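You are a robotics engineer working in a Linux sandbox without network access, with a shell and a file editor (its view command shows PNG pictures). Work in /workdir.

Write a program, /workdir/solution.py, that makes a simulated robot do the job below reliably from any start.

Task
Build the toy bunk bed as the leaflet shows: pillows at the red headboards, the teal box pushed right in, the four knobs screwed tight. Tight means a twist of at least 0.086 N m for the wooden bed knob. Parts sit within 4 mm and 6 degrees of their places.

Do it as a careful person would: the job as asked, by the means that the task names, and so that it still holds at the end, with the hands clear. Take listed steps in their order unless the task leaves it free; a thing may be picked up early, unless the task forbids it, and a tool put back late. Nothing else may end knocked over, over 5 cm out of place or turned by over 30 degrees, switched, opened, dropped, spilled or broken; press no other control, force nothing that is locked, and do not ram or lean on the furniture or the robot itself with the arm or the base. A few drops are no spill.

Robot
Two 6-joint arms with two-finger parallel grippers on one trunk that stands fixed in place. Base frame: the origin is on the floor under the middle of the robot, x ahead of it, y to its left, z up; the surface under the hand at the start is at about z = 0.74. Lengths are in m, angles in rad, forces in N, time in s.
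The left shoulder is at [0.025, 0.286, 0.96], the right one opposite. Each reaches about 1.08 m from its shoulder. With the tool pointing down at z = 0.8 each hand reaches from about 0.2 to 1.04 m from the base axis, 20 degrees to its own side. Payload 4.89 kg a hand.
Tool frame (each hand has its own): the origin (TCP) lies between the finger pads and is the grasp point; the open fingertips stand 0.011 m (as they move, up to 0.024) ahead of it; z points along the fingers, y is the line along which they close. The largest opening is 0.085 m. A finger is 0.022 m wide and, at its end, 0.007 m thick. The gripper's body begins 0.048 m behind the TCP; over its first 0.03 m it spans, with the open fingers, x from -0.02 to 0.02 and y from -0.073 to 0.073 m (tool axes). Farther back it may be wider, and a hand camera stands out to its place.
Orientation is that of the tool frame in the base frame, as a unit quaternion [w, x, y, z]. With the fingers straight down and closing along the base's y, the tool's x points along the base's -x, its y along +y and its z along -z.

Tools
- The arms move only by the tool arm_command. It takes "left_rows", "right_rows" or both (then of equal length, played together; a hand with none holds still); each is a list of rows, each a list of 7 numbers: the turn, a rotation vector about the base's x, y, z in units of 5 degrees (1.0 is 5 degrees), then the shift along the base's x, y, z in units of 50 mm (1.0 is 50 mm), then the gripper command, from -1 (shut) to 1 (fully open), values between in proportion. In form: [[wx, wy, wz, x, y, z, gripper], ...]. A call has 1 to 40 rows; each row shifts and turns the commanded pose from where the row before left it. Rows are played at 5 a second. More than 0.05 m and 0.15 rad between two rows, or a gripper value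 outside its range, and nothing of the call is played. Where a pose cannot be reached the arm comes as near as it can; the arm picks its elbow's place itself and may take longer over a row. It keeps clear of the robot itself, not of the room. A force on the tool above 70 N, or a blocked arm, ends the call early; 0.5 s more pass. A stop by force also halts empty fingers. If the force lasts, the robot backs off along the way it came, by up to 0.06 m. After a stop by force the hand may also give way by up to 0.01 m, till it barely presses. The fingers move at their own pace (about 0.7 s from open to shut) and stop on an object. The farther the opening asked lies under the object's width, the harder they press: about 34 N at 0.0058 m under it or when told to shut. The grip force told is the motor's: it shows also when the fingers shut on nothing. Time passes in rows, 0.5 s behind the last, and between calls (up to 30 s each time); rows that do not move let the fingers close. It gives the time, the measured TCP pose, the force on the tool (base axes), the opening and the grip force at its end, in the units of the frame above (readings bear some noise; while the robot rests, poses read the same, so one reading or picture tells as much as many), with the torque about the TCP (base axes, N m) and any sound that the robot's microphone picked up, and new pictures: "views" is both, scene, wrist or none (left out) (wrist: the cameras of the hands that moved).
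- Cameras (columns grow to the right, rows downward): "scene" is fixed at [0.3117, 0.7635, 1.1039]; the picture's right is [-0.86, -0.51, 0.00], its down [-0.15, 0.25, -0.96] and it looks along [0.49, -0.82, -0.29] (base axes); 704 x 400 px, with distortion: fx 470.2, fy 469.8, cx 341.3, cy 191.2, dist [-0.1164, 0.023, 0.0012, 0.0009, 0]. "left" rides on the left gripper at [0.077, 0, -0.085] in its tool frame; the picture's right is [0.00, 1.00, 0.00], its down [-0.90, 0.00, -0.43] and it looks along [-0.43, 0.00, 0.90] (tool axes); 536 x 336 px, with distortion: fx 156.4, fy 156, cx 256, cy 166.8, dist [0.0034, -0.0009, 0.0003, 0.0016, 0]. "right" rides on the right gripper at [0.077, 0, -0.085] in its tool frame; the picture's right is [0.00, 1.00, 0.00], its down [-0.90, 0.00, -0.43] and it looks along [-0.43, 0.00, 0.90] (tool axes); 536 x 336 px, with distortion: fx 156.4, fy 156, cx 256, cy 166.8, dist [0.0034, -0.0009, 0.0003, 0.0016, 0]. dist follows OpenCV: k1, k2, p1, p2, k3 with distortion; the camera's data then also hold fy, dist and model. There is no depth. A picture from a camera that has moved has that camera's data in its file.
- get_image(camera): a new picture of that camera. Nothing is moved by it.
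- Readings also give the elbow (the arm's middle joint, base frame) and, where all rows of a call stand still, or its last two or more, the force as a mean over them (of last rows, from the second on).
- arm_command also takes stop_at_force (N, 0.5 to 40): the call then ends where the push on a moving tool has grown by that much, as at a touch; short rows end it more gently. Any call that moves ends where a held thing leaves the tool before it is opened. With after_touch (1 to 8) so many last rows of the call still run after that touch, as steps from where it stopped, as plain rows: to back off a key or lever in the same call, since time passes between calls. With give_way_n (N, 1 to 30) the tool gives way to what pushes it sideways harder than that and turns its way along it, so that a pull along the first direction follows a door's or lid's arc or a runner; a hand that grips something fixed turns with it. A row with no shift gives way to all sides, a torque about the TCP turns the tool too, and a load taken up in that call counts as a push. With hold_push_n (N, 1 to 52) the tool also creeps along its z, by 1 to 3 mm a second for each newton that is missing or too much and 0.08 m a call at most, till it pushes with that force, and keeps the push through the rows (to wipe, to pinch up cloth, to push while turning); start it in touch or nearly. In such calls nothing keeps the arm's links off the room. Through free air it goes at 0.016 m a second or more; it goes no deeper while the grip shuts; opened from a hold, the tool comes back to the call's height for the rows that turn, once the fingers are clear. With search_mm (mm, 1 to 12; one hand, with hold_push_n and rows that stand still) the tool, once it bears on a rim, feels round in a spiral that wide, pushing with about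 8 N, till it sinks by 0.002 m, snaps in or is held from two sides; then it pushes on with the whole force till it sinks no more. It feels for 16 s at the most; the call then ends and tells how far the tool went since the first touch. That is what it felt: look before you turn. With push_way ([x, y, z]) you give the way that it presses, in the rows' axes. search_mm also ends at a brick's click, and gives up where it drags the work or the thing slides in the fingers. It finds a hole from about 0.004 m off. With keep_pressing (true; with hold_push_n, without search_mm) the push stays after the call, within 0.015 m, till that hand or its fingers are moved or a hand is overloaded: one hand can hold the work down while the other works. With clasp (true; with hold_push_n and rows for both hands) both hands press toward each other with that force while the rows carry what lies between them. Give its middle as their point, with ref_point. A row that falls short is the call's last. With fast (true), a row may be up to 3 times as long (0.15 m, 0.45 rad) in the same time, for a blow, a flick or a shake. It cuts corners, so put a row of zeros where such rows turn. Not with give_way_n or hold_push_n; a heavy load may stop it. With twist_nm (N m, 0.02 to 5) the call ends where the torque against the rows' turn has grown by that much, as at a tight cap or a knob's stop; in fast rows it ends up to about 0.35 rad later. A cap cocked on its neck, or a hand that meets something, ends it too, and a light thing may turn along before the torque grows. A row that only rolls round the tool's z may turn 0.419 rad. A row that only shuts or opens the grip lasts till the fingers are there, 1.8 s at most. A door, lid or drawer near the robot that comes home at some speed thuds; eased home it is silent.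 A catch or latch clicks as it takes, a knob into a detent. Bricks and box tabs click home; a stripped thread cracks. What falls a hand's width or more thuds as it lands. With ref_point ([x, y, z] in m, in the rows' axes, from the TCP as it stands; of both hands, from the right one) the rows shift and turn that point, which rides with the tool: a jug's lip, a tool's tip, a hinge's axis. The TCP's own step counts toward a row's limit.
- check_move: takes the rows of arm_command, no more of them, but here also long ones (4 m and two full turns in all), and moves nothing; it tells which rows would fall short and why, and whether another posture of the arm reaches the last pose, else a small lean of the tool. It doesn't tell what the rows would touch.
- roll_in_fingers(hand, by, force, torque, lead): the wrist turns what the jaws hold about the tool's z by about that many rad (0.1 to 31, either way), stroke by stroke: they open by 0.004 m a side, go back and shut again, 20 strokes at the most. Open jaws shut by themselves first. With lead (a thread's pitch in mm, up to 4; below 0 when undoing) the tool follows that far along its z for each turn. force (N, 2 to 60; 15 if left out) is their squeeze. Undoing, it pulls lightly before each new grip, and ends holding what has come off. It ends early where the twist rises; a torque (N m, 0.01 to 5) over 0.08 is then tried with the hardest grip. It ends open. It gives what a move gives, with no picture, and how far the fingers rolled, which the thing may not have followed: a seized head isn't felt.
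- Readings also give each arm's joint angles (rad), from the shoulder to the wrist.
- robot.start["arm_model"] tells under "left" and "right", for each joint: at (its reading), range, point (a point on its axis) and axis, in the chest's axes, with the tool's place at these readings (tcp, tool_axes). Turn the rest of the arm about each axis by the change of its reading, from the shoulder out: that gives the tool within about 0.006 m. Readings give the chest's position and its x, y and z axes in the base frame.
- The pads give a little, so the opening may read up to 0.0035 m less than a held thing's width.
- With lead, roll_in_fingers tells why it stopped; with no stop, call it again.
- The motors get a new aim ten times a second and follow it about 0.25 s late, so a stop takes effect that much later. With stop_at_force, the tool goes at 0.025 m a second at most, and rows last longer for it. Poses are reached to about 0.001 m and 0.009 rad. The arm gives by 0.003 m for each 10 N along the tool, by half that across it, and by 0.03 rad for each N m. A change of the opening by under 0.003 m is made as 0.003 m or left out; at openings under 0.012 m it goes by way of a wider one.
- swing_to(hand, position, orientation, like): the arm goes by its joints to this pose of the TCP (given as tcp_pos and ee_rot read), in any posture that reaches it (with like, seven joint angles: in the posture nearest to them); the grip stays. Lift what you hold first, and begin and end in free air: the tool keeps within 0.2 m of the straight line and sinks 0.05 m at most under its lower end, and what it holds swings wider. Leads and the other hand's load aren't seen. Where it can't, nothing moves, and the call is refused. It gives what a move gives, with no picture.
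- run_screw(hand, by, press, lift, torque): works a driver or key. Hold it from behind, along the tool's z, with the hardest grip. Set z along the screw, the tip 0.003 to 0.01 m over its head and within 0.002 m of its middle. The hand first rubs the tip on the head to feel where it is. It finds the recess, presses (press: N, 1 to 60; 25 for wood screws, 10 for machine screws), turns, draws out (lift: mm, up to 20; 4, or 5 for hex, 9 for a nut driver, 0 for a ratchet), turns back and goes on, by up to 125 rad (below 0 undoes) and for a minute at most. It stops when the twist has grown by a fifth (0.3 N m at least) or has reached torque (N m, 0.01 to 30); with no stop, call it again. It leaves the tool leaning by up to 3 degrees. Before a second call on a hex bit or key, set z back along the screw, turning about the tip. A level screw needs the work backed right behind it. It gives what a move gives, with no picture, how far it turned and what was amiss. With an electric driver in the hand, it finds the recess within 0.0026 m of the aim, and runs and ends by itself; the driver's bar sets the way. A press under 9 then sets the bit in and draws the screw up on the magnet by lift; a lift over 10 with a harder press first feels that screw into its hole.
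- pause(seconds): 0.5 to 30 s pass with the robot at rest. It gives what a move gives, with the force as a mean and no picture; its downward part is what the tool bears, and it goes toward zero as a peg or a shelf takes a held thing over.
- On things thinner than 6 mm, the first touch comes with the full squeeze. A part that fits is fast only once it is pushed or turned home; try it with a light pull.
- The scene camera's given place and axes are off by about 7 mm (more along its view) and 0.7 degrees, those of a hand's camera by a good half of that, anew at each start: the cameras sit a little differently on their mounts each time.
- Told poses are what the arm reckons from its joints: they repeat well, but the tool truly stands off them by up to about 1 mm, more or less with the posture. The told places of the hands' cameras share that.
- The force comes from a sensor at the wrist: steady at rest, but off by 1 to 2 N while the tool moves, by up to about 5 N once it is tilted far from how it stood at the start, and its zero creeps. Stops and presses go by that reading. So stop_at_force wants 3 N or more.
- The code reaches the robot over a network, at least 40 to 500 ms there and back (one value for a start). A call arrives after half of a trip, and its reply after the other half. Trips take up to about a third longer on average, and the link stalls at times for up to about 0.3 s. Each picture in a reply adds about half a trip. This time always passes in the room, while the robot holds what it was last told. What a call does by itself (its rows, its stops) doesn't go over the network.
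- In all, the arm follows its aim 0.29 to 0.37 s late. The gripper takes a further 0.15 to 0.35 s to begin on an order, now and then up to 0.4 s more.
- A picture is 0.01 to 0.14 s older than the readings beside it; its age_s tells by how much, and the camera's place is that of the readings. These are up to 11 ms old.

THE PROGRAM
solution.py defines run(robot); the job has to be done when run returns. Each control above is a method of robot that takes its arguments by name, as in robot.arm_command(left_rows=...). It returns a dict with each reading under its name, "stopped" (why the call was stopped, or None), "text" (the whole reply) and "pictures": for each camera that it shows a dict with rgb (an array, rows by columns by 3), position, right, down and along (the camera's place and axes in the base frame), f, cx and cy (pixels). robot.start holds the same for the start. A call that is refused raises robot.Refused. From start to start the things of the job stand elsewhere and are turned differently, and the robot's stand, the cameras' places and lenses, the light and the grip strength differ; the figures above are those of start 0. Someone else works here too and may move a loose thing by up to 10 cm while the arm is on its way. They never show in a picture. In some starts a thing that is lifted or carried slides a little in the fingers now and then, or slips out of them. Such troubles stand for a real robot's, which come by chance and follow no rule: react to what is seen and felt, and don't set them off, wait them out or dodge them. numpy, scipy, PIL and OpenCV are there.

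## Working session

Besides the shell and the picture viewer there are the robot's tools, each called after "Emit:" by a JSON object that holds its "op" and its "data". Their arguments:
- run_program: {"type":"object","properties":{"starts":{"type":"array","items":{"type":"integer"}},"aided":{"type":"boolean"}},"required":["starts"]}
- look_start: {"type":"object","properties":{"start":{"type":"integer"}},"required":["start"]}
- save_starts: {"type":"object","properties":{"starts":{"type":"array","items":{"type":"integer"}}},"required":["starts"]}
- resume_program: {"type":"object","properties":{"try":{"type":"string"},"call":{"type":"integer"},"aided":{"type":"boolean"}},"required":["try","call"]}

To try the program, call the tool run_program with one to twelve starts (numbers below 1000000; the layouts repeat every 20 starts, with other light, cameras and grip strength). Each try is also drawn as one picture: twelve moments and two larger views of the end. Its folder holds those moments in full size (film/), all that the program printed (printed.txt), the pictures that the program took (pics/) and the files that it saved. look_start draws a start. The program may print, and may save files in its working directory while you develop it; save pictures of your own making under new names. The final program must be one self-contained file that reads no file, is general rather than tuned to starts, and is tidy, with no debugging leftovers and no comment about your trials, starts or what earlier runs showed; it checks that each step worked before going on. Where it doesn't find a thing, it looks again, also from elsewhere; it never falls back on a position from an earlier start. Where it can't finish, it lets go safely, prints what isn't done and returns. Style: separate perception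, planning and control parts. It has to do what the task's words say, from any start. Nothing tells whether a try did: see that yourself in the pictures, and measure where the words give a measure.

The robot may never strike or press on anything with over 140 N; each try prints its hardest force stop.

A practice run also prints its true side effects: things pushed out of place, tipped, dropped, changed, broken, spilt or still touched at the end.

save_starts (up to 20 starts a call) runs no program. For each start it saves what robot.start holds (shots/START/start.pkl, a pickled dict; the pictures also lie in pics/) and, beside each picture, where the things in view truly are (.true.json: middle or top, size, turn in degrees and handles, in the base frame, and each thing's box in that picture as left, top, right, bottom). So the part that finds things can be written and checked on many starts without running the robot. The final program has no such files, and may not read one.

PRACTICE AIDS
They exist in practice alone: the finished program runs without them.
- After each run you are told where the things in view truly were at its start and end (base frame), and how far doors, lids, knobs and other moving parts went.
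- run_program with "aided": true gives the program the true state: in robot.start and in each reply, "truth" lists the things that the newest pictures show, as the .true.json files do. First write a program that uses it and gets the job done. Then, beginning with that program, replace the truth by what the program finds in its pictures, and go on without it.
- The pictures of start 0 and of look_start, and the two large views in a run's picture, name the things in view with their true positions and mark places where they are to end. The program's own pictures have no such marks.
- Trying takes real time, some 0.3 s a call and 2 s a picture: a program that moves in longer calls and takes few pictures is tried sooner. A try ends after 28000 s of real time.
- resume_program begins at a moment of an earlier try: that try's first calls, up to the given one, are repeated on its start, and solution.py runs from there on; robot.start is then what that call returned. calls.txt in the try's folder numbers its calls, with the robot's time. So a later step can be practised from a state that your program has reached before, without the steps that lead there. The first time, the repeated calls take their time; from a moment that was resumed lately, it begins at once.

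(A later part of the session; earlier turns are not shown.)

```bash
cd /workdir && ls && ls src dev runs | head -100 && wc -l src/*.py
```

```text
dev
pics
runs
shots
solution.py
src
start0
v
dev:
__pycache__
ba0.py
build.py
cam9.pkl
cam9b.pkl
col.npy
col.py
dimlib.py
dims.py
dims2.py
dry.py
dry2.py
hooks.py
load.py
log.py
logsheet.py
mont.py
posts9.pkl
ref.pkl
ref.py
replay.py
scene20.pkl
scene21.pkl
scene22.pkl
scene23.pkl
scene24.pkl
scene25.pkl
scene26.pkl
scene27.pkl
scene28.pkl
scene29.pkl
scene30.pkl
scene31.pkl
scene32.pkl
scene33.pkl
scene34.pkl
scene35.pkl
scene36.pkl
scene37.pkl
scene38.pkl
scene39.pkl
shapes0.py
sub.py
t1.py
t2.py
t3.py
t4.py
t5.py
tw.py
views_old.py
xh.py
xl.py

runs:
002_start0
003_start8
004_start8
005_start9
006_start9
007_start9
008_start9
009_start9
010_start9
011_start9
012_start9
013_start9
014_start9
015_start9
016_start9
017_start9
018_start9
019_start20
019_start21
019_start22
019_start23
019_start24
019_start25
019_start26
019_start27
019_start28
019_start29
020_start30
020_start31
020_start32
020_start33
021_start34
021_start35
021_start36
021_start37
021_start38
021_start39
021_start40
021_start41

src:
00_head.py
10_geometry.py
20_shapes.py
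25_kit.py
    13 src/00_head.py
   224 src/10_geometry.py
    99 src/20_shapes.py
   102 src/25_kit.py
   288 src/30_views.py
   205 src/40_scene.py
   194 src/45_finder.py
    92 src/50_arm.py
   236 src/60_planner.py
   106 src/70_arms.py
   480 src/80_builder.py
  2039 total
```

```bash
cd /workdir && cat src/80_builder.py
```

```text
# ======================================================================================
# Control: building the bed
# ======================================================================================

TRIES = 6                   # for each step
IN_PLACE = (3.0, 5.0)       # the largest misfit (mm, degrees) that passes
THREAD_LEAD = 1.25 * MM
THREAD_LENGTH = 7.6         # mm
STROKE_END = 155            # the wrist's roll at either end of a stroke (degrees)
SNUG, TIGHT = 0.045, 0.13   # N m: the twist that tells that a knob bears, and the twist it is given


class Builder:
    def __init__(self, robot):
        self.arms, self.scene = Arms(robot), Scene()
        self.finder, self.planner = Finder(self.scene), Planner(self.scene, self.arms.hands)
        self.done = {}          # step: the thing fitted in it

    # ---- the job ----

    def build(self):
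        self.take_stock()
        tries = Counter()
        while self.undone():
            step = self.undone()[0]
            tries[step] += 1
            if tries[step] > TRIES:
                raise Trouble(f"the {step.name} could not be fitted")
            thing = self.choose(step)
            try:
                self.carry_out(step, thing)
                if not self.undone():
                    self.inspect()
            except Trouble as trouble:
                print(f"{step.name}: {trouble}; looking again")
                self.recover(thing)

    def undone(self):
        return [step for step in LEAFLET if step not in self.done]

    def choose(self, step):
        """The loose thing of a step's kind that lies nearest to its place."""
        loose = [thing for thing in self.scene.of_kind(step.kind) if thing not in self.done.values()]
        return min(loose, key=lambda thing: distance(thing.pose, self.scene.seat(step)))

    def carry_out(self, step, thing):
        skills = {LOWER_BUNK: self.set_up_bunk, BOX: self.slide_box_in, KNOB: self.screw_knob_on}
        skills.get(step.kind, self.plug_in)(step, thing)
        self.done[step] = thing
        print(f"{step.name}: done")

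    def inspect(self):
        """Looks the finished bed over; steps whose part has left its place become undone."""
        step = next(step for step in LEAFLET if step.kind is BOX)
        self.push_box_home(step, self.done[step])
        self.review(self.survey(self.scene.the(LOWER_BUNK).middle))

    def recover(self, thing):
        """Empties the hands and finds everything again, above all this thing."""
        with suppress(Trouble):
            self.let_go()
            for point in (thing.middle, *LOOKING_PLACES):
                views = self.survey(point)
                self.review(views, thing)
                if thing in self.done.values() or self.track_down(thing, views):
                    return

    def track_down(self, thing, views):
        """Takes a close look at what is most like a lost thing in the views, and tells whether that is it."""
        suspect = self.finder.best_match(thing, views, anywhere=True)
        if suspect.likeness < SEEN / 3:
            return False
        self.scene.move(thing, suspect.pose)
        if suspect.likeness < SURE:
            hand = self.hand_for(thing.middle)
            poses = self.planner.close_looks(hand, thing.middle)
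            for pose in poses:
                self.make_way(hand, thing.middle, poses)
                self.travel(hand, pose)
                views = self.arms.look(hand) + views
        return self.finder.locate(thing, views)

    def hand_for(self, point):
        """The hand on whose side a point lies."""
        return max(self.arms.hands, key=lambda hand: hand.sign * point[1])

    def review(self, views, *but):
        """Follows whatever has moved."""
        for thing in self.scene.things:
            if not thing.base and thing not in but:
                self.finder.locate(thing, views)
        for step, thing in list(self.done.items()):
            if thing.base and self.finder.strayed(thing, views):
                print(f"{step.name}: it has left its place")
                thing.base = None
                del self.done[step]

    def let_go(self):
        """Sets down what the hands still hold, and lifts them clear."""
        for hand in self.arms.hands:
            if hand.load:
                with suppress(Trouble):
                    self.put_aside(hand)
            if hand.load:
                with suppress(Trouble):
                    self.arms.feel(hand, raised(hand.pose, TABLE_HEIGHT - hand.load.shape.bottom(hand.load.pose)), 4)
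                    self.release(hand)
            if hand.asked_opening == 0:
                self.arms.grip(hand, min(letting_go(hand.opening), 85))
            self.rise(hand)

    def rise(self, hand):
        """Lifts a hand above everything, as far as its arm reaches."""
        lift = SURVEY_HEIGHT + 0.1 * np.sin(np.radians(steepness(hand.pose))) ** 2 - hand.pose[2, 3]
        path = hand.kinematics.path(hand.pose, raised(hand.pose, max(lift, 0)), 0.03)
        self.arms.play({hand: [hand.pose, *takewhile(hand.kinematics.reaches, path)]})

    # ---- looking ----

    def take_stock(self):
        views = self.arms.look()
        views += self.visit({hand: hand_pose((0.5, 0.035 + hand.sign * 0.185, 1.08), 0, 12) for hand in self.arms.hands})
        self.finder.discover(LOWER_BUNK, views, least=0.05)
        for point in [thing.middle for thing in self.scene.things] + LOOKING_PLACES:
            closer = self.survey(point)
            missing = self.finder.take_stock(closer)
            views += closer
            if not missing:
                self.scene.note_table(views)
                return
        raise Trouble(f"not found: {', '.join(missing)}")

    def survey(self, point):
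        for hand in self.arms.hands:
            self.rise(hand)
        return [view for poses in self.planner.survey(point) for view in self.visit(poses)]

    def visit(self, poses):
        self.arms.play({hand: hand.kinematics.path(hand.pose, pose) + [pose] for hand, pose in poses.items()})
        return self.arms.look()

    def look_at_bed(self, hand):
        """Views from this hand and the other; if the bed has been shifted, it is followed."""
        views, bed = self.arms.look(hand, self.arms.other(hand)), self.scene.the(LOWER_BUNK)
        if not bed.carried and not self.finder.locate(bed, views):
            raise Trouble("the bed isn't where it was")
        return views

    def check_load(self, hand, views):
        """Sees how the load sits in the fingers."""
        if not self.finder.follow_load(hand.load, views, hand.pose @ frame(hand.grasp.reach * Z)):
            raise Trouble(f"the {hand.load.kind.name} doesn't show in the fingers")
        hand.hold = inverse(hand.pose) @ hand.load.pose

    def confirm(self, step, thing, hand):
        """Checks that a thing which has been let go sits in its place, and notes it as a part of the bed."""
        views = self.look_at_bed(hand)
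        self.finder.align(thing, views, (2, 2), frame(thing.middle))
        misfit = step.kind.misfit(thing.pose, self.scene.seat(step))
        if self.finder.likeness(thing, views) < SEEN / 2 or (misfit > IN_PLACE).any():
            raise Trouble(f"it doesn't sit in its place ({misfit[0]:.1f} mm, {misfit[1]:.1f} degrees)")
        thing.base, thing.pose = self.scene.the(step.base), self.place_for(step, thing)

    def place_for(self, step, thing):
        """The step's place, turned the way that is nearest to how the thing is."""
        return step.kind.turned_like(self.scene.seat(step), thing.pose)

    def places(self, step):
        return [self.scene.seat(step) @ symmetry for symmetry in step.kind.symmetries]

    # ---- taking and setting down ----

    def travel(self, hand, goal):
        if distance(hand.pose, goal) > 0.003 or degrees_between(hand.pose, goal) > 1:
            self.arms.follow({hand: self.planner.route(hand, hand.pose, goal, hand.load, hand.hold)})

    def make_way(self, hand, point, poses):
        """Has the other hand watch a point, out of the way of this hand's poses."""
        watcher = self.arms.other(hand)
        lookout = self.planner.lookout(watcher, point, [(hand, pose) for pose in poses])
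        if hand.sign * (hand.pose[1, 3] - lookout[1, 3]) < 0.22:
            self.travel(hand, self.planner.lookout(hand, point, [(watcher, lookout), (watcher, watcher.pose)]))
        self.travel(watcher, lookout)
        self.arms.grip(watcher, 15)

    def fetch(self, thing, goals, **wishes):
        """Takes a thing so that it can be brought to one of the goals, regrasping it on the table if need be."""
        for _ in range(6):
            plan = self.planner.transfer(thing, goals, **wishes)
            stopover = None if plan else self.planner.stopover(thing, goals, **wishes)
            if not plan and not stopover:
                self.drag_out(thing)
            elif self.pick(thing, plan or stopover):
                if plan:
                    return plan
                self.set_down(stopover.hand, stopover.goal)
        raise Trouble(f"the {thing.kind.name} could not be taken")

    def drag_out(self, thing):
        """Draws a thing that the fingers can't get around into the open, with a fingertip on top of it."""
        plan = self.planner.drag(thing)
        if not plan:
            raise Trouble(f"no hand can get at the {thing.kind.name} as it lies")
        hand, tool, pull = plan
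        self.make_way(hand, thing.middle, [tool, moved(tool, pull)])
        self.travel(hand, raised(tool, 0.03))
        self.arms.grip(hand, 0)
        self.arms.feel(hand, raised(tool, -0.012), 4, 0.003)
        self.arms.feel(hand, raised(hand.pose, -1.5 * MM), 10)
        self.arms.feel(hand, moved(hand.pose, pull - MM * Z), 10)
        self.arms.feel(hand, raised(hand.pose, HOVER), 10)
        thing.pose = moved(thing.pose, pull)
        if not self.finder.locate(thing, self.arms.look()):
            raise Trouble(f"the {thing.kind.name} didn't follow the finger")

    def pick(self, thing, plan):
        """Takes a thing as planned and lifts it; or tells that it has moved, so that a new plan is needed."""
        hand, planned, tool = plan.hand, thing.pose, plan.grasp.tool
        self.make_way(hand, (plan.goal @ tool)[:3, 3], [planned @ tool, plan.goal @ tool])
        self.travel(hand, raised(planned @ tool, HOVER))
        self.arms.grip(hand, plan.opening)
        for _ in range(2):
            if not self.finder.locate(thing, self.arms.look(hand)):
                raise Trouble(f"the {thing.kind.name} isn't where it was")
            if (thing.kind.misfit(thing.pose, planned) > (6, 10)).any():
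                self.arms.feel(hand, raised(planned @ tool, HOVER), 10)
                return False
            thing.pose = thing.kind.turned_like(thing.pose, planned)
            if not self.arms.feel(hand, thing.pose @ tool) and distance(hand.pose, thing.pose @ tool) > 3 * MM:
                raise Trouble(f"the fingers met something on their way to the {thing.kind.name}")
        self.arms.grip(hand, 0)
        if abs(hand.opening - plan.grasp.width) > 4:
            raise Trouble(f"the fingers didn't close on the {thing.kind.name}")
        hand.load, hand.grasp, hand.hold = thing, plan.grasp, inverse(tool)
        thing.carried = True
        if not self.arms.feel(hand, raised(hand.pose, (thing.kind.peg + 15) * MM), 20):
            raise Trouble(f"the {thing.kind.name} didn't come free")
        return True

    def release(self, hand):
        thing = hand.unload()
        self.arms.grip(hand, min(letting_go(hand.opening), 85))
        self.arms.feel(hand, raised(hand.pose, 0.045), 10)
        return thing

    def set_down(self, hand, goal):
        """Sets the load on the table at a pose."""
        self.travel(hand, hand.tool_for(raised(goal, 0.03)))
        self.check_load(hand, self.arms.look(hand, self.arms.other(hand)))
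        self.arms.feel(hand, hand.tool_for(raised(goal, 0.008)))
        self.arms.feel(hand, hand.tool_for(raised(goal, -0.002)), 4, 0.002)
        thing = self.release(hand)
        thing.pose = goal
        if not self.finder.locate(thing, self.arms.look()):
            raise Trouble(f"the {thing.kind.name} didn't stay where it was set down")

    def put_aside(self, hand):
        """Lowers the load on to a free spot however it hangs."""
        self.arms.grip(hand, 0)
        self.arms.feel(hand, raised(hand.pose, 0.035), 20)
        thing, spot = hand.load, next(self.planner.free_spots(hand.load))
        low = moved(hand.pose, (*(spot[:2, 3] - thing.middle[:2]), TABLE_HEIGHT - thing.shape.bottom(thing.pose)))
        self.make_way(hand, spot[:3, 3], [low])
        self.travel(hand, raised(low, 0.06))
        self.arms.feel(hand, raised(low, -0.03), 4)
        self.release(hand)

    def insert(self, step, plan, short=0.0):
        """Brings the load into its place, or so many millimetres short of it, and keeps hold of it."""
        hand, thing = plan.hand, plan.hand.load

        def above(mm):
            return hand.tool_for(raised(self.place_for(step, thing), mm * MM))

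        self.travel(hand, hand.tool_for(raised(plan.goal, (step.depth + 30) * MM)))
        for attempt in range(4):
            for gap in (6, 3):
                self.check_load(hand, self.look_at_bed(hand))
                if norm((above(0) - hand.pose)[:2, 3]) > 0.012:
                    self.make_way(hand, above(0)[:3, 3], [above(0)])
                    self.travel(hand, above(step.depth + 20))
                self.arms.feel(hand, above(step.depth + gap))
            self.press_down(hand, above(short), step.depth - short, searching=attempt > 1)
            self.check_load(hand, self.look_at_bed(hand))
            place = raised(self.scene.seat(step), short * MM)
            entered = thing.pose[2, 3] - place[2, 3] < (step.depth - short) / 2 * MM
            if entered and (step.kind.misfit(thing.pose, place) < IN_PLACE).all():
                return
            self.arms.feel(hand, raised(hand.pose, above(step.depth + 15)[2, 3] - hand.pose[2, 3]), 20)
        raise Trouble("it doesn't go in")

    def press_down(self, hand, goal, depth, searching):
        """Lowers the tool to a goal. A load that sticks is jiggled, pushed harder, and at last felt into its hole."""
        def arrives(force):
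            self.arms.feel(hand, raised(goal, -MM), force, 0.003 if depth > 8 else 0.002)
            return hand.pose[2, 3] - goal[2, 3] < min(2, depth / 2) * MM

        may_hang_unfelt = hand.load.kind in (BLUE_MATTRESS, YELLOW_MATTRESS)
        if arrives(4) and not may_hang_unfelt:
            return
        self.arms.jiggle(hand)
        if not any(map(arrives, (4, 8, 12) if depth > 4 else (4,))) and searching:
            self.arms.play({hand: [hand.pose] * 5}, hold_push_n=10, search_mm=3, push_way=[0, 0, -1])
            self.arms.play({hand: [raised(hand.pose, 2 * MM)]})

    # ---- the steps ----

    def set_up_bunk(self, step, thing):
        site = self.planner.building_site()
        plan = self.fetch(thing, [site])
        self.set_down(plan.hand, site)
        if (step.kind.misfit(thing.pose, site) > (20, 10)).any():
            raise Trouble("it doesn't stand where the bed is to be built")

    def plug_in(self, step, thing):
        plan = self.fetch(thing, self.places(step))
        self.insert(step, plan)
        self.release(plan.hand)
        self.confirm(step, thing, plan.hand)

    def slide_box_in(self, step, thing):
        """Sets the box down before its opening, slides it half in, and pushes it home by its knob."""
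        out, half_in = BOX_LANE
        if (step.kind.misfit(thing.pose, self.scene.seat(step) @ shift(y=half_in / 2)) > (-half_in * 0.7, 8)).any():
            plan = self.fetch(thing, [self.scene.seat(step) @ shift(y=out)], slide=shift(y=half_in - out))
            hand = plan.hand

            def at(y, z):
                return hand.tool_for(self.scene.seat(step) @ shift(0, y, z))

            self.travel(hand, at(out, 30))
            for height in (12, 6):
                views = self.look_at_bed(hand)
                self.check_load(hand, views)
                if norm((at(out, 0) - hand.pose)[:2, 3]) > 0.012:
                    self.travel(hand, at(out, 25))
                self.arms.feel(hand, at(out, height))
            if self.finder.likeness(thing, views, turn(Z, 180)) > self.finder.likeness(thing, views) + 0.08:
                hand.hold = hand.hold @ turn(Z, 180)
                raise Trouble("its knob points inward")
            self.arms.feel(hand, at(out, 0.8), 4, 0.002)
            self.arms.feel(hand, moved(hand.pose, (at(half_in, 0) - at(out, 0))[:3, 3]), 6, 0.004)
            self.release(hand)
        self.push_box_home(step, thing)

    def push_box_home(self, step, thing):
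        """Pushes the box's knob with shut fingers till the box is seen to be right in."""
        hand = min(self.arms.hands, key=lambda each: distance(each.pose, thing.pose))

        def pusher(out, up=0):
            return self.scene.seat(step) @ hand_pose(np.array([0, -65 - out, 29 + up]) * MM, 90, 25)

        def gap():
            return -(inverse(self.scene.seat(step)) @ thing.pose)[1, 3] / MM

        self.make_way(hand, pusher(0)[:3, 3], [pusher(0)])
        for _ in range(4):
            self.travel(hand, pusher(gap() + 15, 45))
            self.arms.grip(hand, 0)
            if not self.finder.follow_drawer(thing, self.look_at_bed(hand), step):
                thing.base = None
                self.done.pop(step, None)
                raise Trouble("the box doesn't show in its opening")
            if gap() < 1.5:
                thing.base = self.scene.the(step.base)
                return
            for goal in (pusher(gap() + 12, 30), pusher(gap() + 12), pusher(-2.5), pusher(12)):
                self.arms.feel(hand, goal, 8, 0.004)
            thing.pose = self.scene.seat(step)
        raise Trouble("the box doesn't go right in")

    def screw_knob_on(self, step, thing):
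        offset = (inverse(self.scene.seat(step)) @ thing.pose)[:3, 3] / MM
        started = norm(offset[:2]) < 3 and abs(offset[2]) < THREAD_LENGTH + 1.5 and tilt_of(thing.pose) < 10
        if started:
            thing.pose = raised(self.scene.seat(step), offset[2] * MM)
            hand = min(self.arms.hands, key=lambda each: distance(each.pose, thing.pose))
            over = Screwing(self.arms, hand, thing).tool(STROKE_END)
            self.make_way(hand, thing.middle, [over])
            self.travel(hand, raised(over, 0.04))
            self.arms.grip(hand, 34)
            self.arms.feel(hand, over)
        else:
            plan = self.fetch(thing, self.places(step)[::3], steepest=6)
            hand = plan.hand
            plan.goal = min(self.places(step), key=lambda place: abs(hand.kinematics.roll(hand.tool_for(place)) - 135))
            self.insert(step, plan, THREAD_LENGTH)
            hand.unload()
            Screwing(self.arms, hand, thing).start()
        Screwing(self.arms, hand, thing).finish()
        self.arms.grip(hand, 32)
        self.arms.feel(hand, raised(hand.pose, 0.045), 10)
        self.look_at_bed(hand)
        thing.pose = self.scene.seat(step)
        self.confirm(step, thing, hand)


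class Screwing:
    """Turns a knob on its dowel, stroke by stroke, till it is tight."""

    def __init__(self, arms, hand, knob):
        self.arms, self.hand, self.knob = arms, hand, knob
        self.advance = 0.0
        self.idle_twists = []       # what the wrist's sensor reads while nothing is being turned

    def twist(self):
        return self.hand.twist - np.mean(self.idle_twists[-9:])

    def ball(self):
        return transform(self.knob.pose, KNOB_BALL * MM * Z)

    def tool(self, roll):
        """The upright tool pose around the knob with the wrist at a roll."""
        pinch = KNOB.pinches[0]
        tool = hand_pose(self.ball() + (finger_reach(pinch.width * MM) - pinch.bite * MM) * Z)
        return tool @ turn(Z, self.hand.kinematics.roll(tool) - roll)

    def room(self):
        """The degrees that are left of a stroke."""
        return self.hand.kinematics.roll(self.hand.pose) + STROKE_END

    def turn(self, degrees, step, **options):
        """Turns clockwise, sinking with the thread; gives the reason if that is cut short."""
        before, axis = self.room(), frame(self.ball() if step <= 8 else self.hand.pose[:3, 3])
        angles = np.linspace(0, degrees, int(np.ceil(degrees / step)) + 1)[1:]
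        path = [raised(axis @ turn(Z, -angle) @ inverse(axis) @ self.hand.pose, -THREAD_LEAD * angle / 360)
                for angle in angles]
        stopped = self.arms.play({self.hand: path}, **options)
        sunk = THREAD_LEAD * (before - self.room()) / 360
        self.knob.pose, self.advance = raised(self.knob.pose, -sunk), self.advance + sunk
        return stopped

    def regrip(self):
        """Lets go, winds the wrist back and takes hold again."""
        hand, back = self.hand, 2 * STROKE_END - self.room()
        self.arms.grip(hand, 31)
        self.idle_twists.append(hand.twist)
        path = [hand.pose @ turn(Z, -angle) for angle in np.linspace(0, back, int(abs(back) / 22) + 2)[1:]]
        self.arms.play({hand: path + hand.kinematics.path(path[-1], self.tool(STROKE_END))})
        self.idle_twists.append(hand.twist)
        self.arms.grip(hand, 0)
        self.idle_twists.append(hand.twist)
        if abs(hand.opening - 2 * KNOB_RADIUS) > 3:
            raise Trouble("the knob isn't on its dowel")

    def start(self):
        """Gives the knob its first turn with the grip that it was brought in, however that leans."""
        self.turn(np.clip(self.room(), 8, 240), 8, twist_nm=2 * SNUG)

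    def finish(self):
        for _ in range(16):
            self.regrip()
            pace = 20 if self.advance < (THREAD_LENGTH - 2.2) * MM else 11
            if (self.turn(self.room(), pace, twist_nm=1.5 * SNUG) or self.twist() > SNUG) and self.tighten():
                return
        raise Trouble("the knob doesn't get tight")

    def tighten(self):
        """Turns on by small steps while the knob bears, and tells whether it got tight."""
        twists = [0.0]
        while len(twists) < 20 and (len(twists) < 6 or max(twists[-3:]) > SNUG):
            if self.room() < -8:
                self.regrip()
            self.turn(4, 2)
            twists.append(self.twist())
            if min(twists[-2:]) > TIGHT:
                return True
        return np.median(twists[-5:]) > 0.8 * TIGHT


def run(robot):
    builder = Builder(robot)
    try:
        builder.build()
        print("The bunk bed is built.")
    except Trouble as trouble:
        print(f"Giving up: {trouble}. Not done: {', '.join(step.name for step in builder.undone())}.")
    finally:
        with suppress(Trouble):
            builder.let_go()
```

```bash
cd /workdir && cat src/00_head.py src/60_planner.py src/70_arms.py
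```

```text
"""Builds the toy bunk bed of the leaflet with two arms and their hand cameras."""

from collections import Counter
from contextlib import suppress
from dataclasses import dataclass, field
from functools import cached_property, lru_cache
from itertools import islice, permutations, product, takewhile

import cv2
import numpy as np
from numpy.linalg import norm
from scipy.spatial import ConvexHull
from scipy.spatial.transform import Rotation
# ======================================================================================
# Planning: grasps, routes, viewpoints and places
# ======================================================================================

HOVER = 0.07                # how high above a grasp the hand stops to look
SURVEY_HEIGHT = 1.02
LOOKING_PLACES = [(0.6, 0.05), (0.45, -0.06), (0.76, 0.16), (0.45, 0.16), (0.76, -0.06)]    # they cover the arms' reach
ARMS_APART = 0.18
STEEPEST = 62               # the tool's largest tilt from straight down (degrees)
BOX_LANE = (-85.5, -40.5)   # how far out of its place the box is set down, and let go (mm)

# Ever tighter ways to fit a hand in: extra opening (mm), room around its body (mm), and what that costs.
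SQUEEZES = [(14, 10, 0.0), (10, 5, 0.6), (6, 1.5, 1.8)]


@dataclass
class Grasp:
    tool: np.ndarray        # the tool's pose in the part's frame
    reach: float            # how far ahead of the TCP the pads meet the part
    width: float            # mm
    cost: float


@dataclass
class Transfer:
    hand: object
    grasp: Grasp
    goal: np.ndarray        # the part's pose at the end
    opening: float = 0.0    # mm, on the way to the part
    cost: float = np.inf


def steepness(tool):
    return 180 - tilt_of(tool)


def letting_go(width):
    """The opening (mm) that frees a part of that width."""
    return max(width + 8, 15)


def grasps(kind, pose):
    """The ways to take a thing that lies at a pose, with the pads off what it lies on."""
    for rank, pinch in enumerate(kind.pinches):
        point, tip = np.array(pinch.point) * MM, finger_reach(pinch.width * MM)
        reach = tip - pinch.bite * MM
        pad_ends = np.array(list(product(span(11 * MM), span((pinch.width / 2 + 7.5) * MM), [tip])))
        lowest = max(kind.shape.bottom(pose) + 1.8 * MM, transform(pose, point)[2] - (pinch.bite + 1) * MM
                     - abs(pose[2, :3] @ pinch.axis) * pad_ends[:, 1].max())
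        ahead = X if pinch.axis[2] else -Z
        for closing, swing in product((pinch.axis, -pinch.axis), range(0, 360, 15)):
            axes = np.column_stack([np.cross(closing, ahead), closing, ahead])
            tool = pose @ frame(point, axes) @ turn(Y, swing) @ frame(-reach * Z)
            if steepness(tool) < STEEPEST:
                tool = inverse(pose) @ raised(tool, max(0, lowest - transform(tool, pad_ends)[:, 2].min()))
                across, _, along = transform(inverse(tool), point)
                if abs(across) < 10 * MM and along < tip + 1.5 * MM:
                    yield Grasp(tool, reach, pinch.width, 0 if kind.round else 0.5 * (rank // (kind.turns // 4 + 1)))


class Planner:
    def __init__(self, scene, hands):
        self.scene, self.hands = scene, hands

    def skyline(self, margin, *but):
        return cv2.dilate(np.maximum(self.scene.heights(*but), self.scene.surroundings), disc(margin))

    def cloud(self, *but):
        """Points on all other things."""
        return np.vstack([transform(pose, np.vstack([shape.skin[0], shape.corners]))
                          for shape, pose in self.scene.bodies(*but)])

    def fits(self, tool, opening, cloud, room):
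        """Whether the hand can come straight down to a pose, with so many millimetres of room around its body."""
        gripper = gripper_shape(round(opening))
        corners = transform(tool, gripper.points)
        if (corners[:, 2] < read_map(self.scene.surroundings, corners) + 0.5 * MM).any():
            return False
        near = (cloud > corners.min(0) - 0.012).all(1) & (cloud[:, :2] < corners[:, :2].max(0) + 0.012).all(1)
        points = transform(inverse(tool), cloud[near])
        return not any(solid.sweeps(points, tool[2, :3], (0.5 if index < 4 else room) * MM)
                       for index, solid in enumerate(gripper.solids))

    @staticmethod
    def strain(hand, tool, skyline):
        """How awkward a tool pose is for an arm; infinite if it is out of reach."""
        posture = hand.kinematics.solve(tool)
        spine = posture.spine()
        if not posture.easy or (spine[:, 2] < read_map(skyline, spine) + 0.055).any():
            return np.inf
        _, pitch, lean, roll = posture.angles
        across = max(0, -hand.sign * posture.chain[4, 1])
        return ((steepness(tool) / 30) ** 2 + abs(lean) / 90 + max(0, pitch) / 90 + (roll / 200) ** 2
                + max(0, 45 - posture.elbow) / 30 + 2 * across)

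    def transfer(self, thing, goals, start=None, steepest=STEEPEST, slide=np.eye(4)):
        """The best way to bring a thing to one of the goal poses, and on by a slide, in one grasp; or None."""
        start = thing.pose if start is None else start
        skyline, options = self.skyline(0.05, thing), []
        for grasp in grasps(thing.kind, start):
            wanted = [goal for goal in goals if steepness(goal @ grasp.tool) < steepest]
            for hand in self.hands if wanted else ():
                crossing = max(0, hand.sign * (wanted[0][1, 3] - start[1, 3]))
                cost = grasp.cost + 8 * crossing + self.strain(hand, start @ grasp.tool, skyline)
                if cost < np.inf:
                    options += [(cost + self.strain(hand, goal @ grasp.tool, skyline), Transfer(hand, grasp, goal))
                                for goal in wanted]
        others, own = self.cloud(thing), transform(start, thing.shape.skin[0])
        best, least = None, np.inf
        for cost, plan in sorted(options, key=lambda option: option[0]):
            take, leave = start @ plan.grasp.tool, plan.goal @ plan.grasp.tool
            ends = [(tool, letting_go(plan.grasp.width)) for tool in (leave, plan.goal @ slide @ plan.grasp.tool)]
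            for slack, room, extra in SQUEEZES:
                plan.opening = min(plan.grasp.width + slack, 85)
                if (cost + extra < least and self.fits(take, plan.opening, own, 1)
                        and all(self.fits(tool, opening, others, room) for tool, opening in [(take, plan.opening)] + ends)):
                    route = self.route(plan.hand, raised(take, HOVER), raised(leave, HOVER), thing, inverse(plan.grasp.tool))
                    if all(plan.hand.kinematics.reaches(tool) for tool in route):
                        best = plan
                        least = plan.cost = cost + extra
                    break
        return best

    def stopover(self, thing, goals, **wishes):
        """A transfer to a free spot that leaves a thing lying better for being brought to the goals; or None."""
        lying = frame(-thing.middle * (1, 1, 0) - thing.shape.bottom(thing.pose) * Z) @ thing.pose
        options = []
        for spot in self.free_spots(thing):
            for rest, yaw in product(thing.kind.rests[1 if thing.kind.peg else 0:], range(0, 360, 45)):
                plan = tilt_of(rest) < tilt_of(lying) + 30 and self.transfer(thing, [spot @ turn(Z, yaw) @ rest])
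                if plan:
                    onward = self.transfer(thing, goals, start=plan.goal, **wishes)
                    options.append((plan.cost + (onward.cost if onward else 100 + tilt_of(rest)), plan))
            if any(cost < 100 for cost, _ in options):
                break
        return min(options, key=lambda option: option[0], default=(0, None))[1]

    def drag(self, thing):
        """A hand, its pose with shut fingers on a thing, and the shift that draws the thing into the open; or None."""
        points, clearance = transform(thing.pose, thing.shape.skin[0]), self.clearance(thing, above=thing.middle[2])
        upward = points[(thing.shape.skin[1] @ thing.pose[2, :3] > 0.7) & (points[:, 2] > thing.middle[2])]
        touch = upward[(norm((upward - thing.middle)[:, :2], axis=1) - 4 * upward[:, 2]).argmin()]
        shifts = [0.04 * turn(Z, bearing)[:3, 0] for bearing in range(0, 360, 15)]
        pull = max(shifts, key=lambda way: sum(read_map(clearance, points + k * way).min() for k in (0.3, 0.6, 1, 1.3)))
        cloud, skyline = self.cloud(thing), self.skyline(0.05, thing)
        tools = [hand_pose(touch, heading, pitch) @ turn(Z, roll) @ frame(-finger_reach(0) * Z)
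                 for pitch, roll, heading in product((0, 20, 40), (0, 90, 180, 270), range(0, 360, 30))]
        options = [(self.strain(hand, tool, skyline), hand, raised(tool, 0.012 * np.sin(np.radians(steepness(tool)))))
                   for hand in self.hands for tool in tools]
        for cost, hand, tool in sorted(options, key=lambda option: option[0]):
            if cost < np.inf and self.fits(tool, 0, cloud, 3) and self.fits(moved(tool, pull), 0, cloud, 3):
                return hand, tool, pull
        return None

    def route(self, hand, start, goal, load=None, hold=None):
        """Tool poses that lead up, across over everything, and down to the goal."""
        skyline, points = self.skyline(0.028, load), gripper_shape(85).points
        if load:
            points = np.vstack([points, transform(hold, np.vstack([load.shape.skin[0][:150], load.shape.corners]))])
        across = [start] + hand.kinematics.path(start, goal)
        spots = np.array([transform(tool, points) for tool in across])
        heights = np.array([tool[2, 3] for tool in across])
        needed = heights + np.maximum((read_map(skyline, spots) + 0.025 - spots[..., 2]).max(1), 0)
        order = np.arange(len(needed))
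        needed = (needed - 0.027 * np.abs(order[:, None] - order)).max(1)
        needed = np.minimum(np.maximum.accumulate(needed), np.maximum.accumulate(needed[::-1])[::-1])
        across = [raised(tool, lift) for tool, lift in zip(across, needed - heights)]
        return hand.kinematics.path(start, across[0]) + across + across[-1:] + hand.kinematics.path(across[-1], goal)

    def lookout(self, hand, point, busy):
        """A pose from which a hand watches a point from its own side, clear of the other's (hand, pose) pairs."""
        skyline = self.skyline(0.02)
        taken = np.vstack([other.kinematics.limb(tool) for other, tool in busy])

        def safe(tool):
            corners = transform(tool, gripper_shape(15).points)
            return (hand.kinematics.reaches(tool) and tool[0, 3] > 0.28
                    and read_map(self.scene.unknown, tool[:3, 3]) < 0.05
                    and (corners[:, 2] > read_map(skyline, corners) + 0.01).all())

        def room(tool):
            return min(norm(hand.kinematics.limb(tool)[:, None] - taken, axis=2).min(), ARMS_APART)

        tools = [frame((*point[:2], TABLE_HEIGHT + lift)) @ turn(Z, hand.sign * bearing) @ frame(hand.sign * reach * Y)
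                 @ turn(X, -18 * hand.sign) @ FINGERS_DOWN
                 for reach, lift, bearing in product((0.27, 0.33, 0.42), (0.22, 0.28), (25, 10, -5, 45, -25, 65))]
        parked = [hand_pose((x, hand.sign * y, 1.05), -25 * hand.sign) for x, y in ((0.32, 0.4), (0.26, 0.48))]
        return max([*filter(safe, tools), *parked], key=room)

    def survey(self, point):
        """Sets of poses from which both hands look at the surroundings of a point from all sides."""
        x, y = np.clip(point[:2], (0.45, -0.06), (0.76, 0.16))
        for ahead, aside, heading, pitch in ((-0.1, 0.2, 0, 15), (0, 0.2, -90, 0), (0.06, 0.2, 0, -15), (0, 0.18, 90, -8)):
            poses = {}
            for hand in self.hands:
                tool = hand_pose((x + ahead, y + hand.sign * aside, SURVEY_HEIGHT), hand.sign * heading, pitch)
                nearer = (moved(tool, -back * X) for back in np.arange(0, 0.3, 0.02))
                poses[hand] = next((pose for pose in nearer if hand.kinematics.reaches(pose)), hand.home)
            yield poses

    def close_looks(self, hand, point):
        """Poses from which a hand sees a point from near by, from different sides."""
        height = max(point[2] + 0.07, read_map(self.skyline(0.08), point) + 0.015)
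        tools = [hand_pose((*point[:2], height), heading) @ shift(x=25) for heading in (-100, 0, 100)]
        return [tool for tool in tools if hand.kinematics.reaches(tool)]

    def clearance(self, *but, above=TABLE_HEIGHT + MM):
        """A map of the distance to the nearest edge of the table or thing that stands above a height."""
        free = (self.scene.heights(*but) < above) & (self.scene.table > 0)
        return CELL * cv2.distanceTransform(free.astype(np.uint8), cv2.DIST_L2, 5)

    def building_site(self):
        """A pose for the lower bunk that both hands reach, its front to the robot, with room for sliding the box in."""
        clearance = self.clearance(*self.scene.group(self.scene.the(LOWER_BUNK)))
        needed = np.array([(x, y, 0) for x in range(-95, 96, 19) for y in (-60, 0, 43)]
                          + [(x, y, 0) for x in (-75, -5) for y in (-85, -110)]) * MM

        def merit(site):
            room = read_map(clearance, transform(site, needed)).min()
            return min(room, 0.06) - 0.1 * norm(site[:2, 3] - (0.52, 0.03))

        return max((frame((x, y, TABLE_HEIGHT)) @ turn(Z, -90)
                    for x in np.arange(0.41, 0.7, 0.01) for y in np.arange(-0.15, 0.2, 0.01)), key=merit)

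    def free_spots(self, thing):
        """Open places on the table, in easy reach and not far from a thing; the best comes first."""
        spots = np.array(list(product(np.arange(0.38, 0.8, 0.01), np.arange(-0.3, 0.35, 0.01), [TABLE_HEIGHT])))
        room = read_map(self.clearance(thing), spots) - thing.shape.radius
        crowding = np.mean([read_map(self.skyline(margin, thing), spots) for margin in (0.08, 0.14, 0.2)], axis=0)
        merit = np.minimum(room, 0.05) - 0.3 * crowding - 0.05 * norm(spots - thing.middle, axis=1)
        for _ in range(3):
            best = spots[merit.argmax()]
            yield frame(best)
            merit[(norm(spots - best, axis=1) < 0.12) | (room < 0.005)] = -np.inf
            if merit.max() == -np.inf:
                return
# ======================================================================================
# Control: the arms
# ======================================================================================

MOST_ROWS = 40
EMPTY = 3.0                 # shut fingers with a smaller opening (mm) hold nothing


class Trouble(Exception):
    """Something didn't go as meant; the step may be tried again after a look around."""


class Hand:
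    def __init__(self, start, side):
        self.side, self.sign = side, 1 if side == "left" else -1
        self.kinematics, self.camera = Kinematics(start, side), Camera()
        self.asked_opening = 85.0
        self.load = self.grasp = None
        self.hold = np.eye(4)           # the load's pose in the tool frame
        self.read(start)
        self.home = self.pose

    def read(self, reply):
        w, *xyz = reply[f"{self.side}_ee_rot"]
        self.pose = frame(reply[f"{self.side}_tcp_pos"], Rotation.from_quat([*xyz, w]).as_matrix())
        self.twist = reply[f"{self.side}_wrist_torque"][2]
        self.opening = reply[f"{self.side}_opening"] / MM
        self.squeeze = reply[f"{self.side}_grasp_force"]
        if self.load:
            self.load.pose = self.pose @ self.hold

    def tool_for(self, pose):
        """The tool pose that puts the load at a pose."""
        return pose @ inverse(self.hold)

    def rows(self, path):
        return [[*map(float, np.degrees(rotvec_between(a, b)) / 5), *map(float, (b - a)[:3, 3] / 0.05),
                 float(self.asked_opening / 42.5 - 1)] for a, b in zip([self.pose] + path, path)]

    def unload(self):
        thing, self.load = self.load, None
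        thing.carried = False
        return thing


class Arms:
    def __init__(self, robot):
        self.robot = robot
        self.hands = [Hand(robot.start, side) for side in ("left", "right")]

    def other(self, hand):
        return self.hands[hand is self.hands[0]]

    def look(self, *hands):
        blockers = [(gripper_shape(round(np.clip(hand.opening, 0, 85))), hand.pose) for hand in self.hands]
        return [View(self.robot.get_image(camera=hand.side)["pictures"][hand.side], hand.camera, blockers)
                for hand in hands or self.hands]

    def play(self, paths, **options):
        """Moves hands through their lists of poses together; gives the reason if that is cut short."""
        length = max(map(len, paths.values()))
        rows = {f"{hand.side}_rows": hand.rows(path + path[-1:] * (length - len(path))) for hand, path in paths.items()}
        for first in range(0, length, MOST_ROWS):
            try:
                reply = self.robot.arm_command(**{name: part[first:first + MOST_ROWS] for name, part in rows.items()},
                                               **options)
            except self.robot.Refused as refusal:
                raise Trouble(f"a move was refused: {refusal}") from refusal
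            for hand in self.hands:
                hand.read(reply)
            for hand in self.hands:
                if hand.load and hand.opening < max(hand.grasp.width - 6, EMPTY):
                    thing = hand.unload()
                    thing.pose = raised(thing.pose, TABLE_HEIGHT - thing.shape.bottom(thing.pose))
                    raise Trouble(f"the {thing.kind.name} slipped out of the fingers")
            if reply["stopped"]:
                return reply["stopped"]
        return None

    def follow(self, paths):
        """Moves hands through free air and lets them come to rest."""
        stopped = self.play({hand: path + path[-1:] for hand, path in paths.items()})
        if stopped:
            raise Trouble(f"a move was stopped: {stopped}")
        for hand, path in paths.items():
            if distance(hand.pose, path[-1]) > 0.012:
                raise Trouble(f"the {hand.side} hand fell short")

    def move(self, hand, goal):
        self.follow({hand: hand.kinematics.path(hand.pose, goal)})

    def feel(self, hand, goal, force=5, stride=0.005):
        """Moves slowly till the goal or a touch, and tells whether the way was free."""
        return not self.play({hand: hand.kinematics.path(hand.pose, goal, stride, 3) + [goal]}, stop_at_force=force)

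    def jiggle(self, hand):
        """Rubs round in a small circle with a light push, so that a load which bears on a rim drops in."""
        low = raised(hand.pose, -1.2 * MM)
        self.play({hand: [moved(low, 2.2 * MM * turn(Z, angle)[:3, 0]) for angle in range(0, 390, 30)] + [low]})

    def grip(self, hand, opening):
        """Opens the fingers to so many millimetres, or shuts them."""
        hand.asked_opening = opening
        for _ in range(3):
            if abs(hand.opening - opening) > 2 and (opening or hand.squeeze < 10):
                self.play({hand: [hand.pose]})
```

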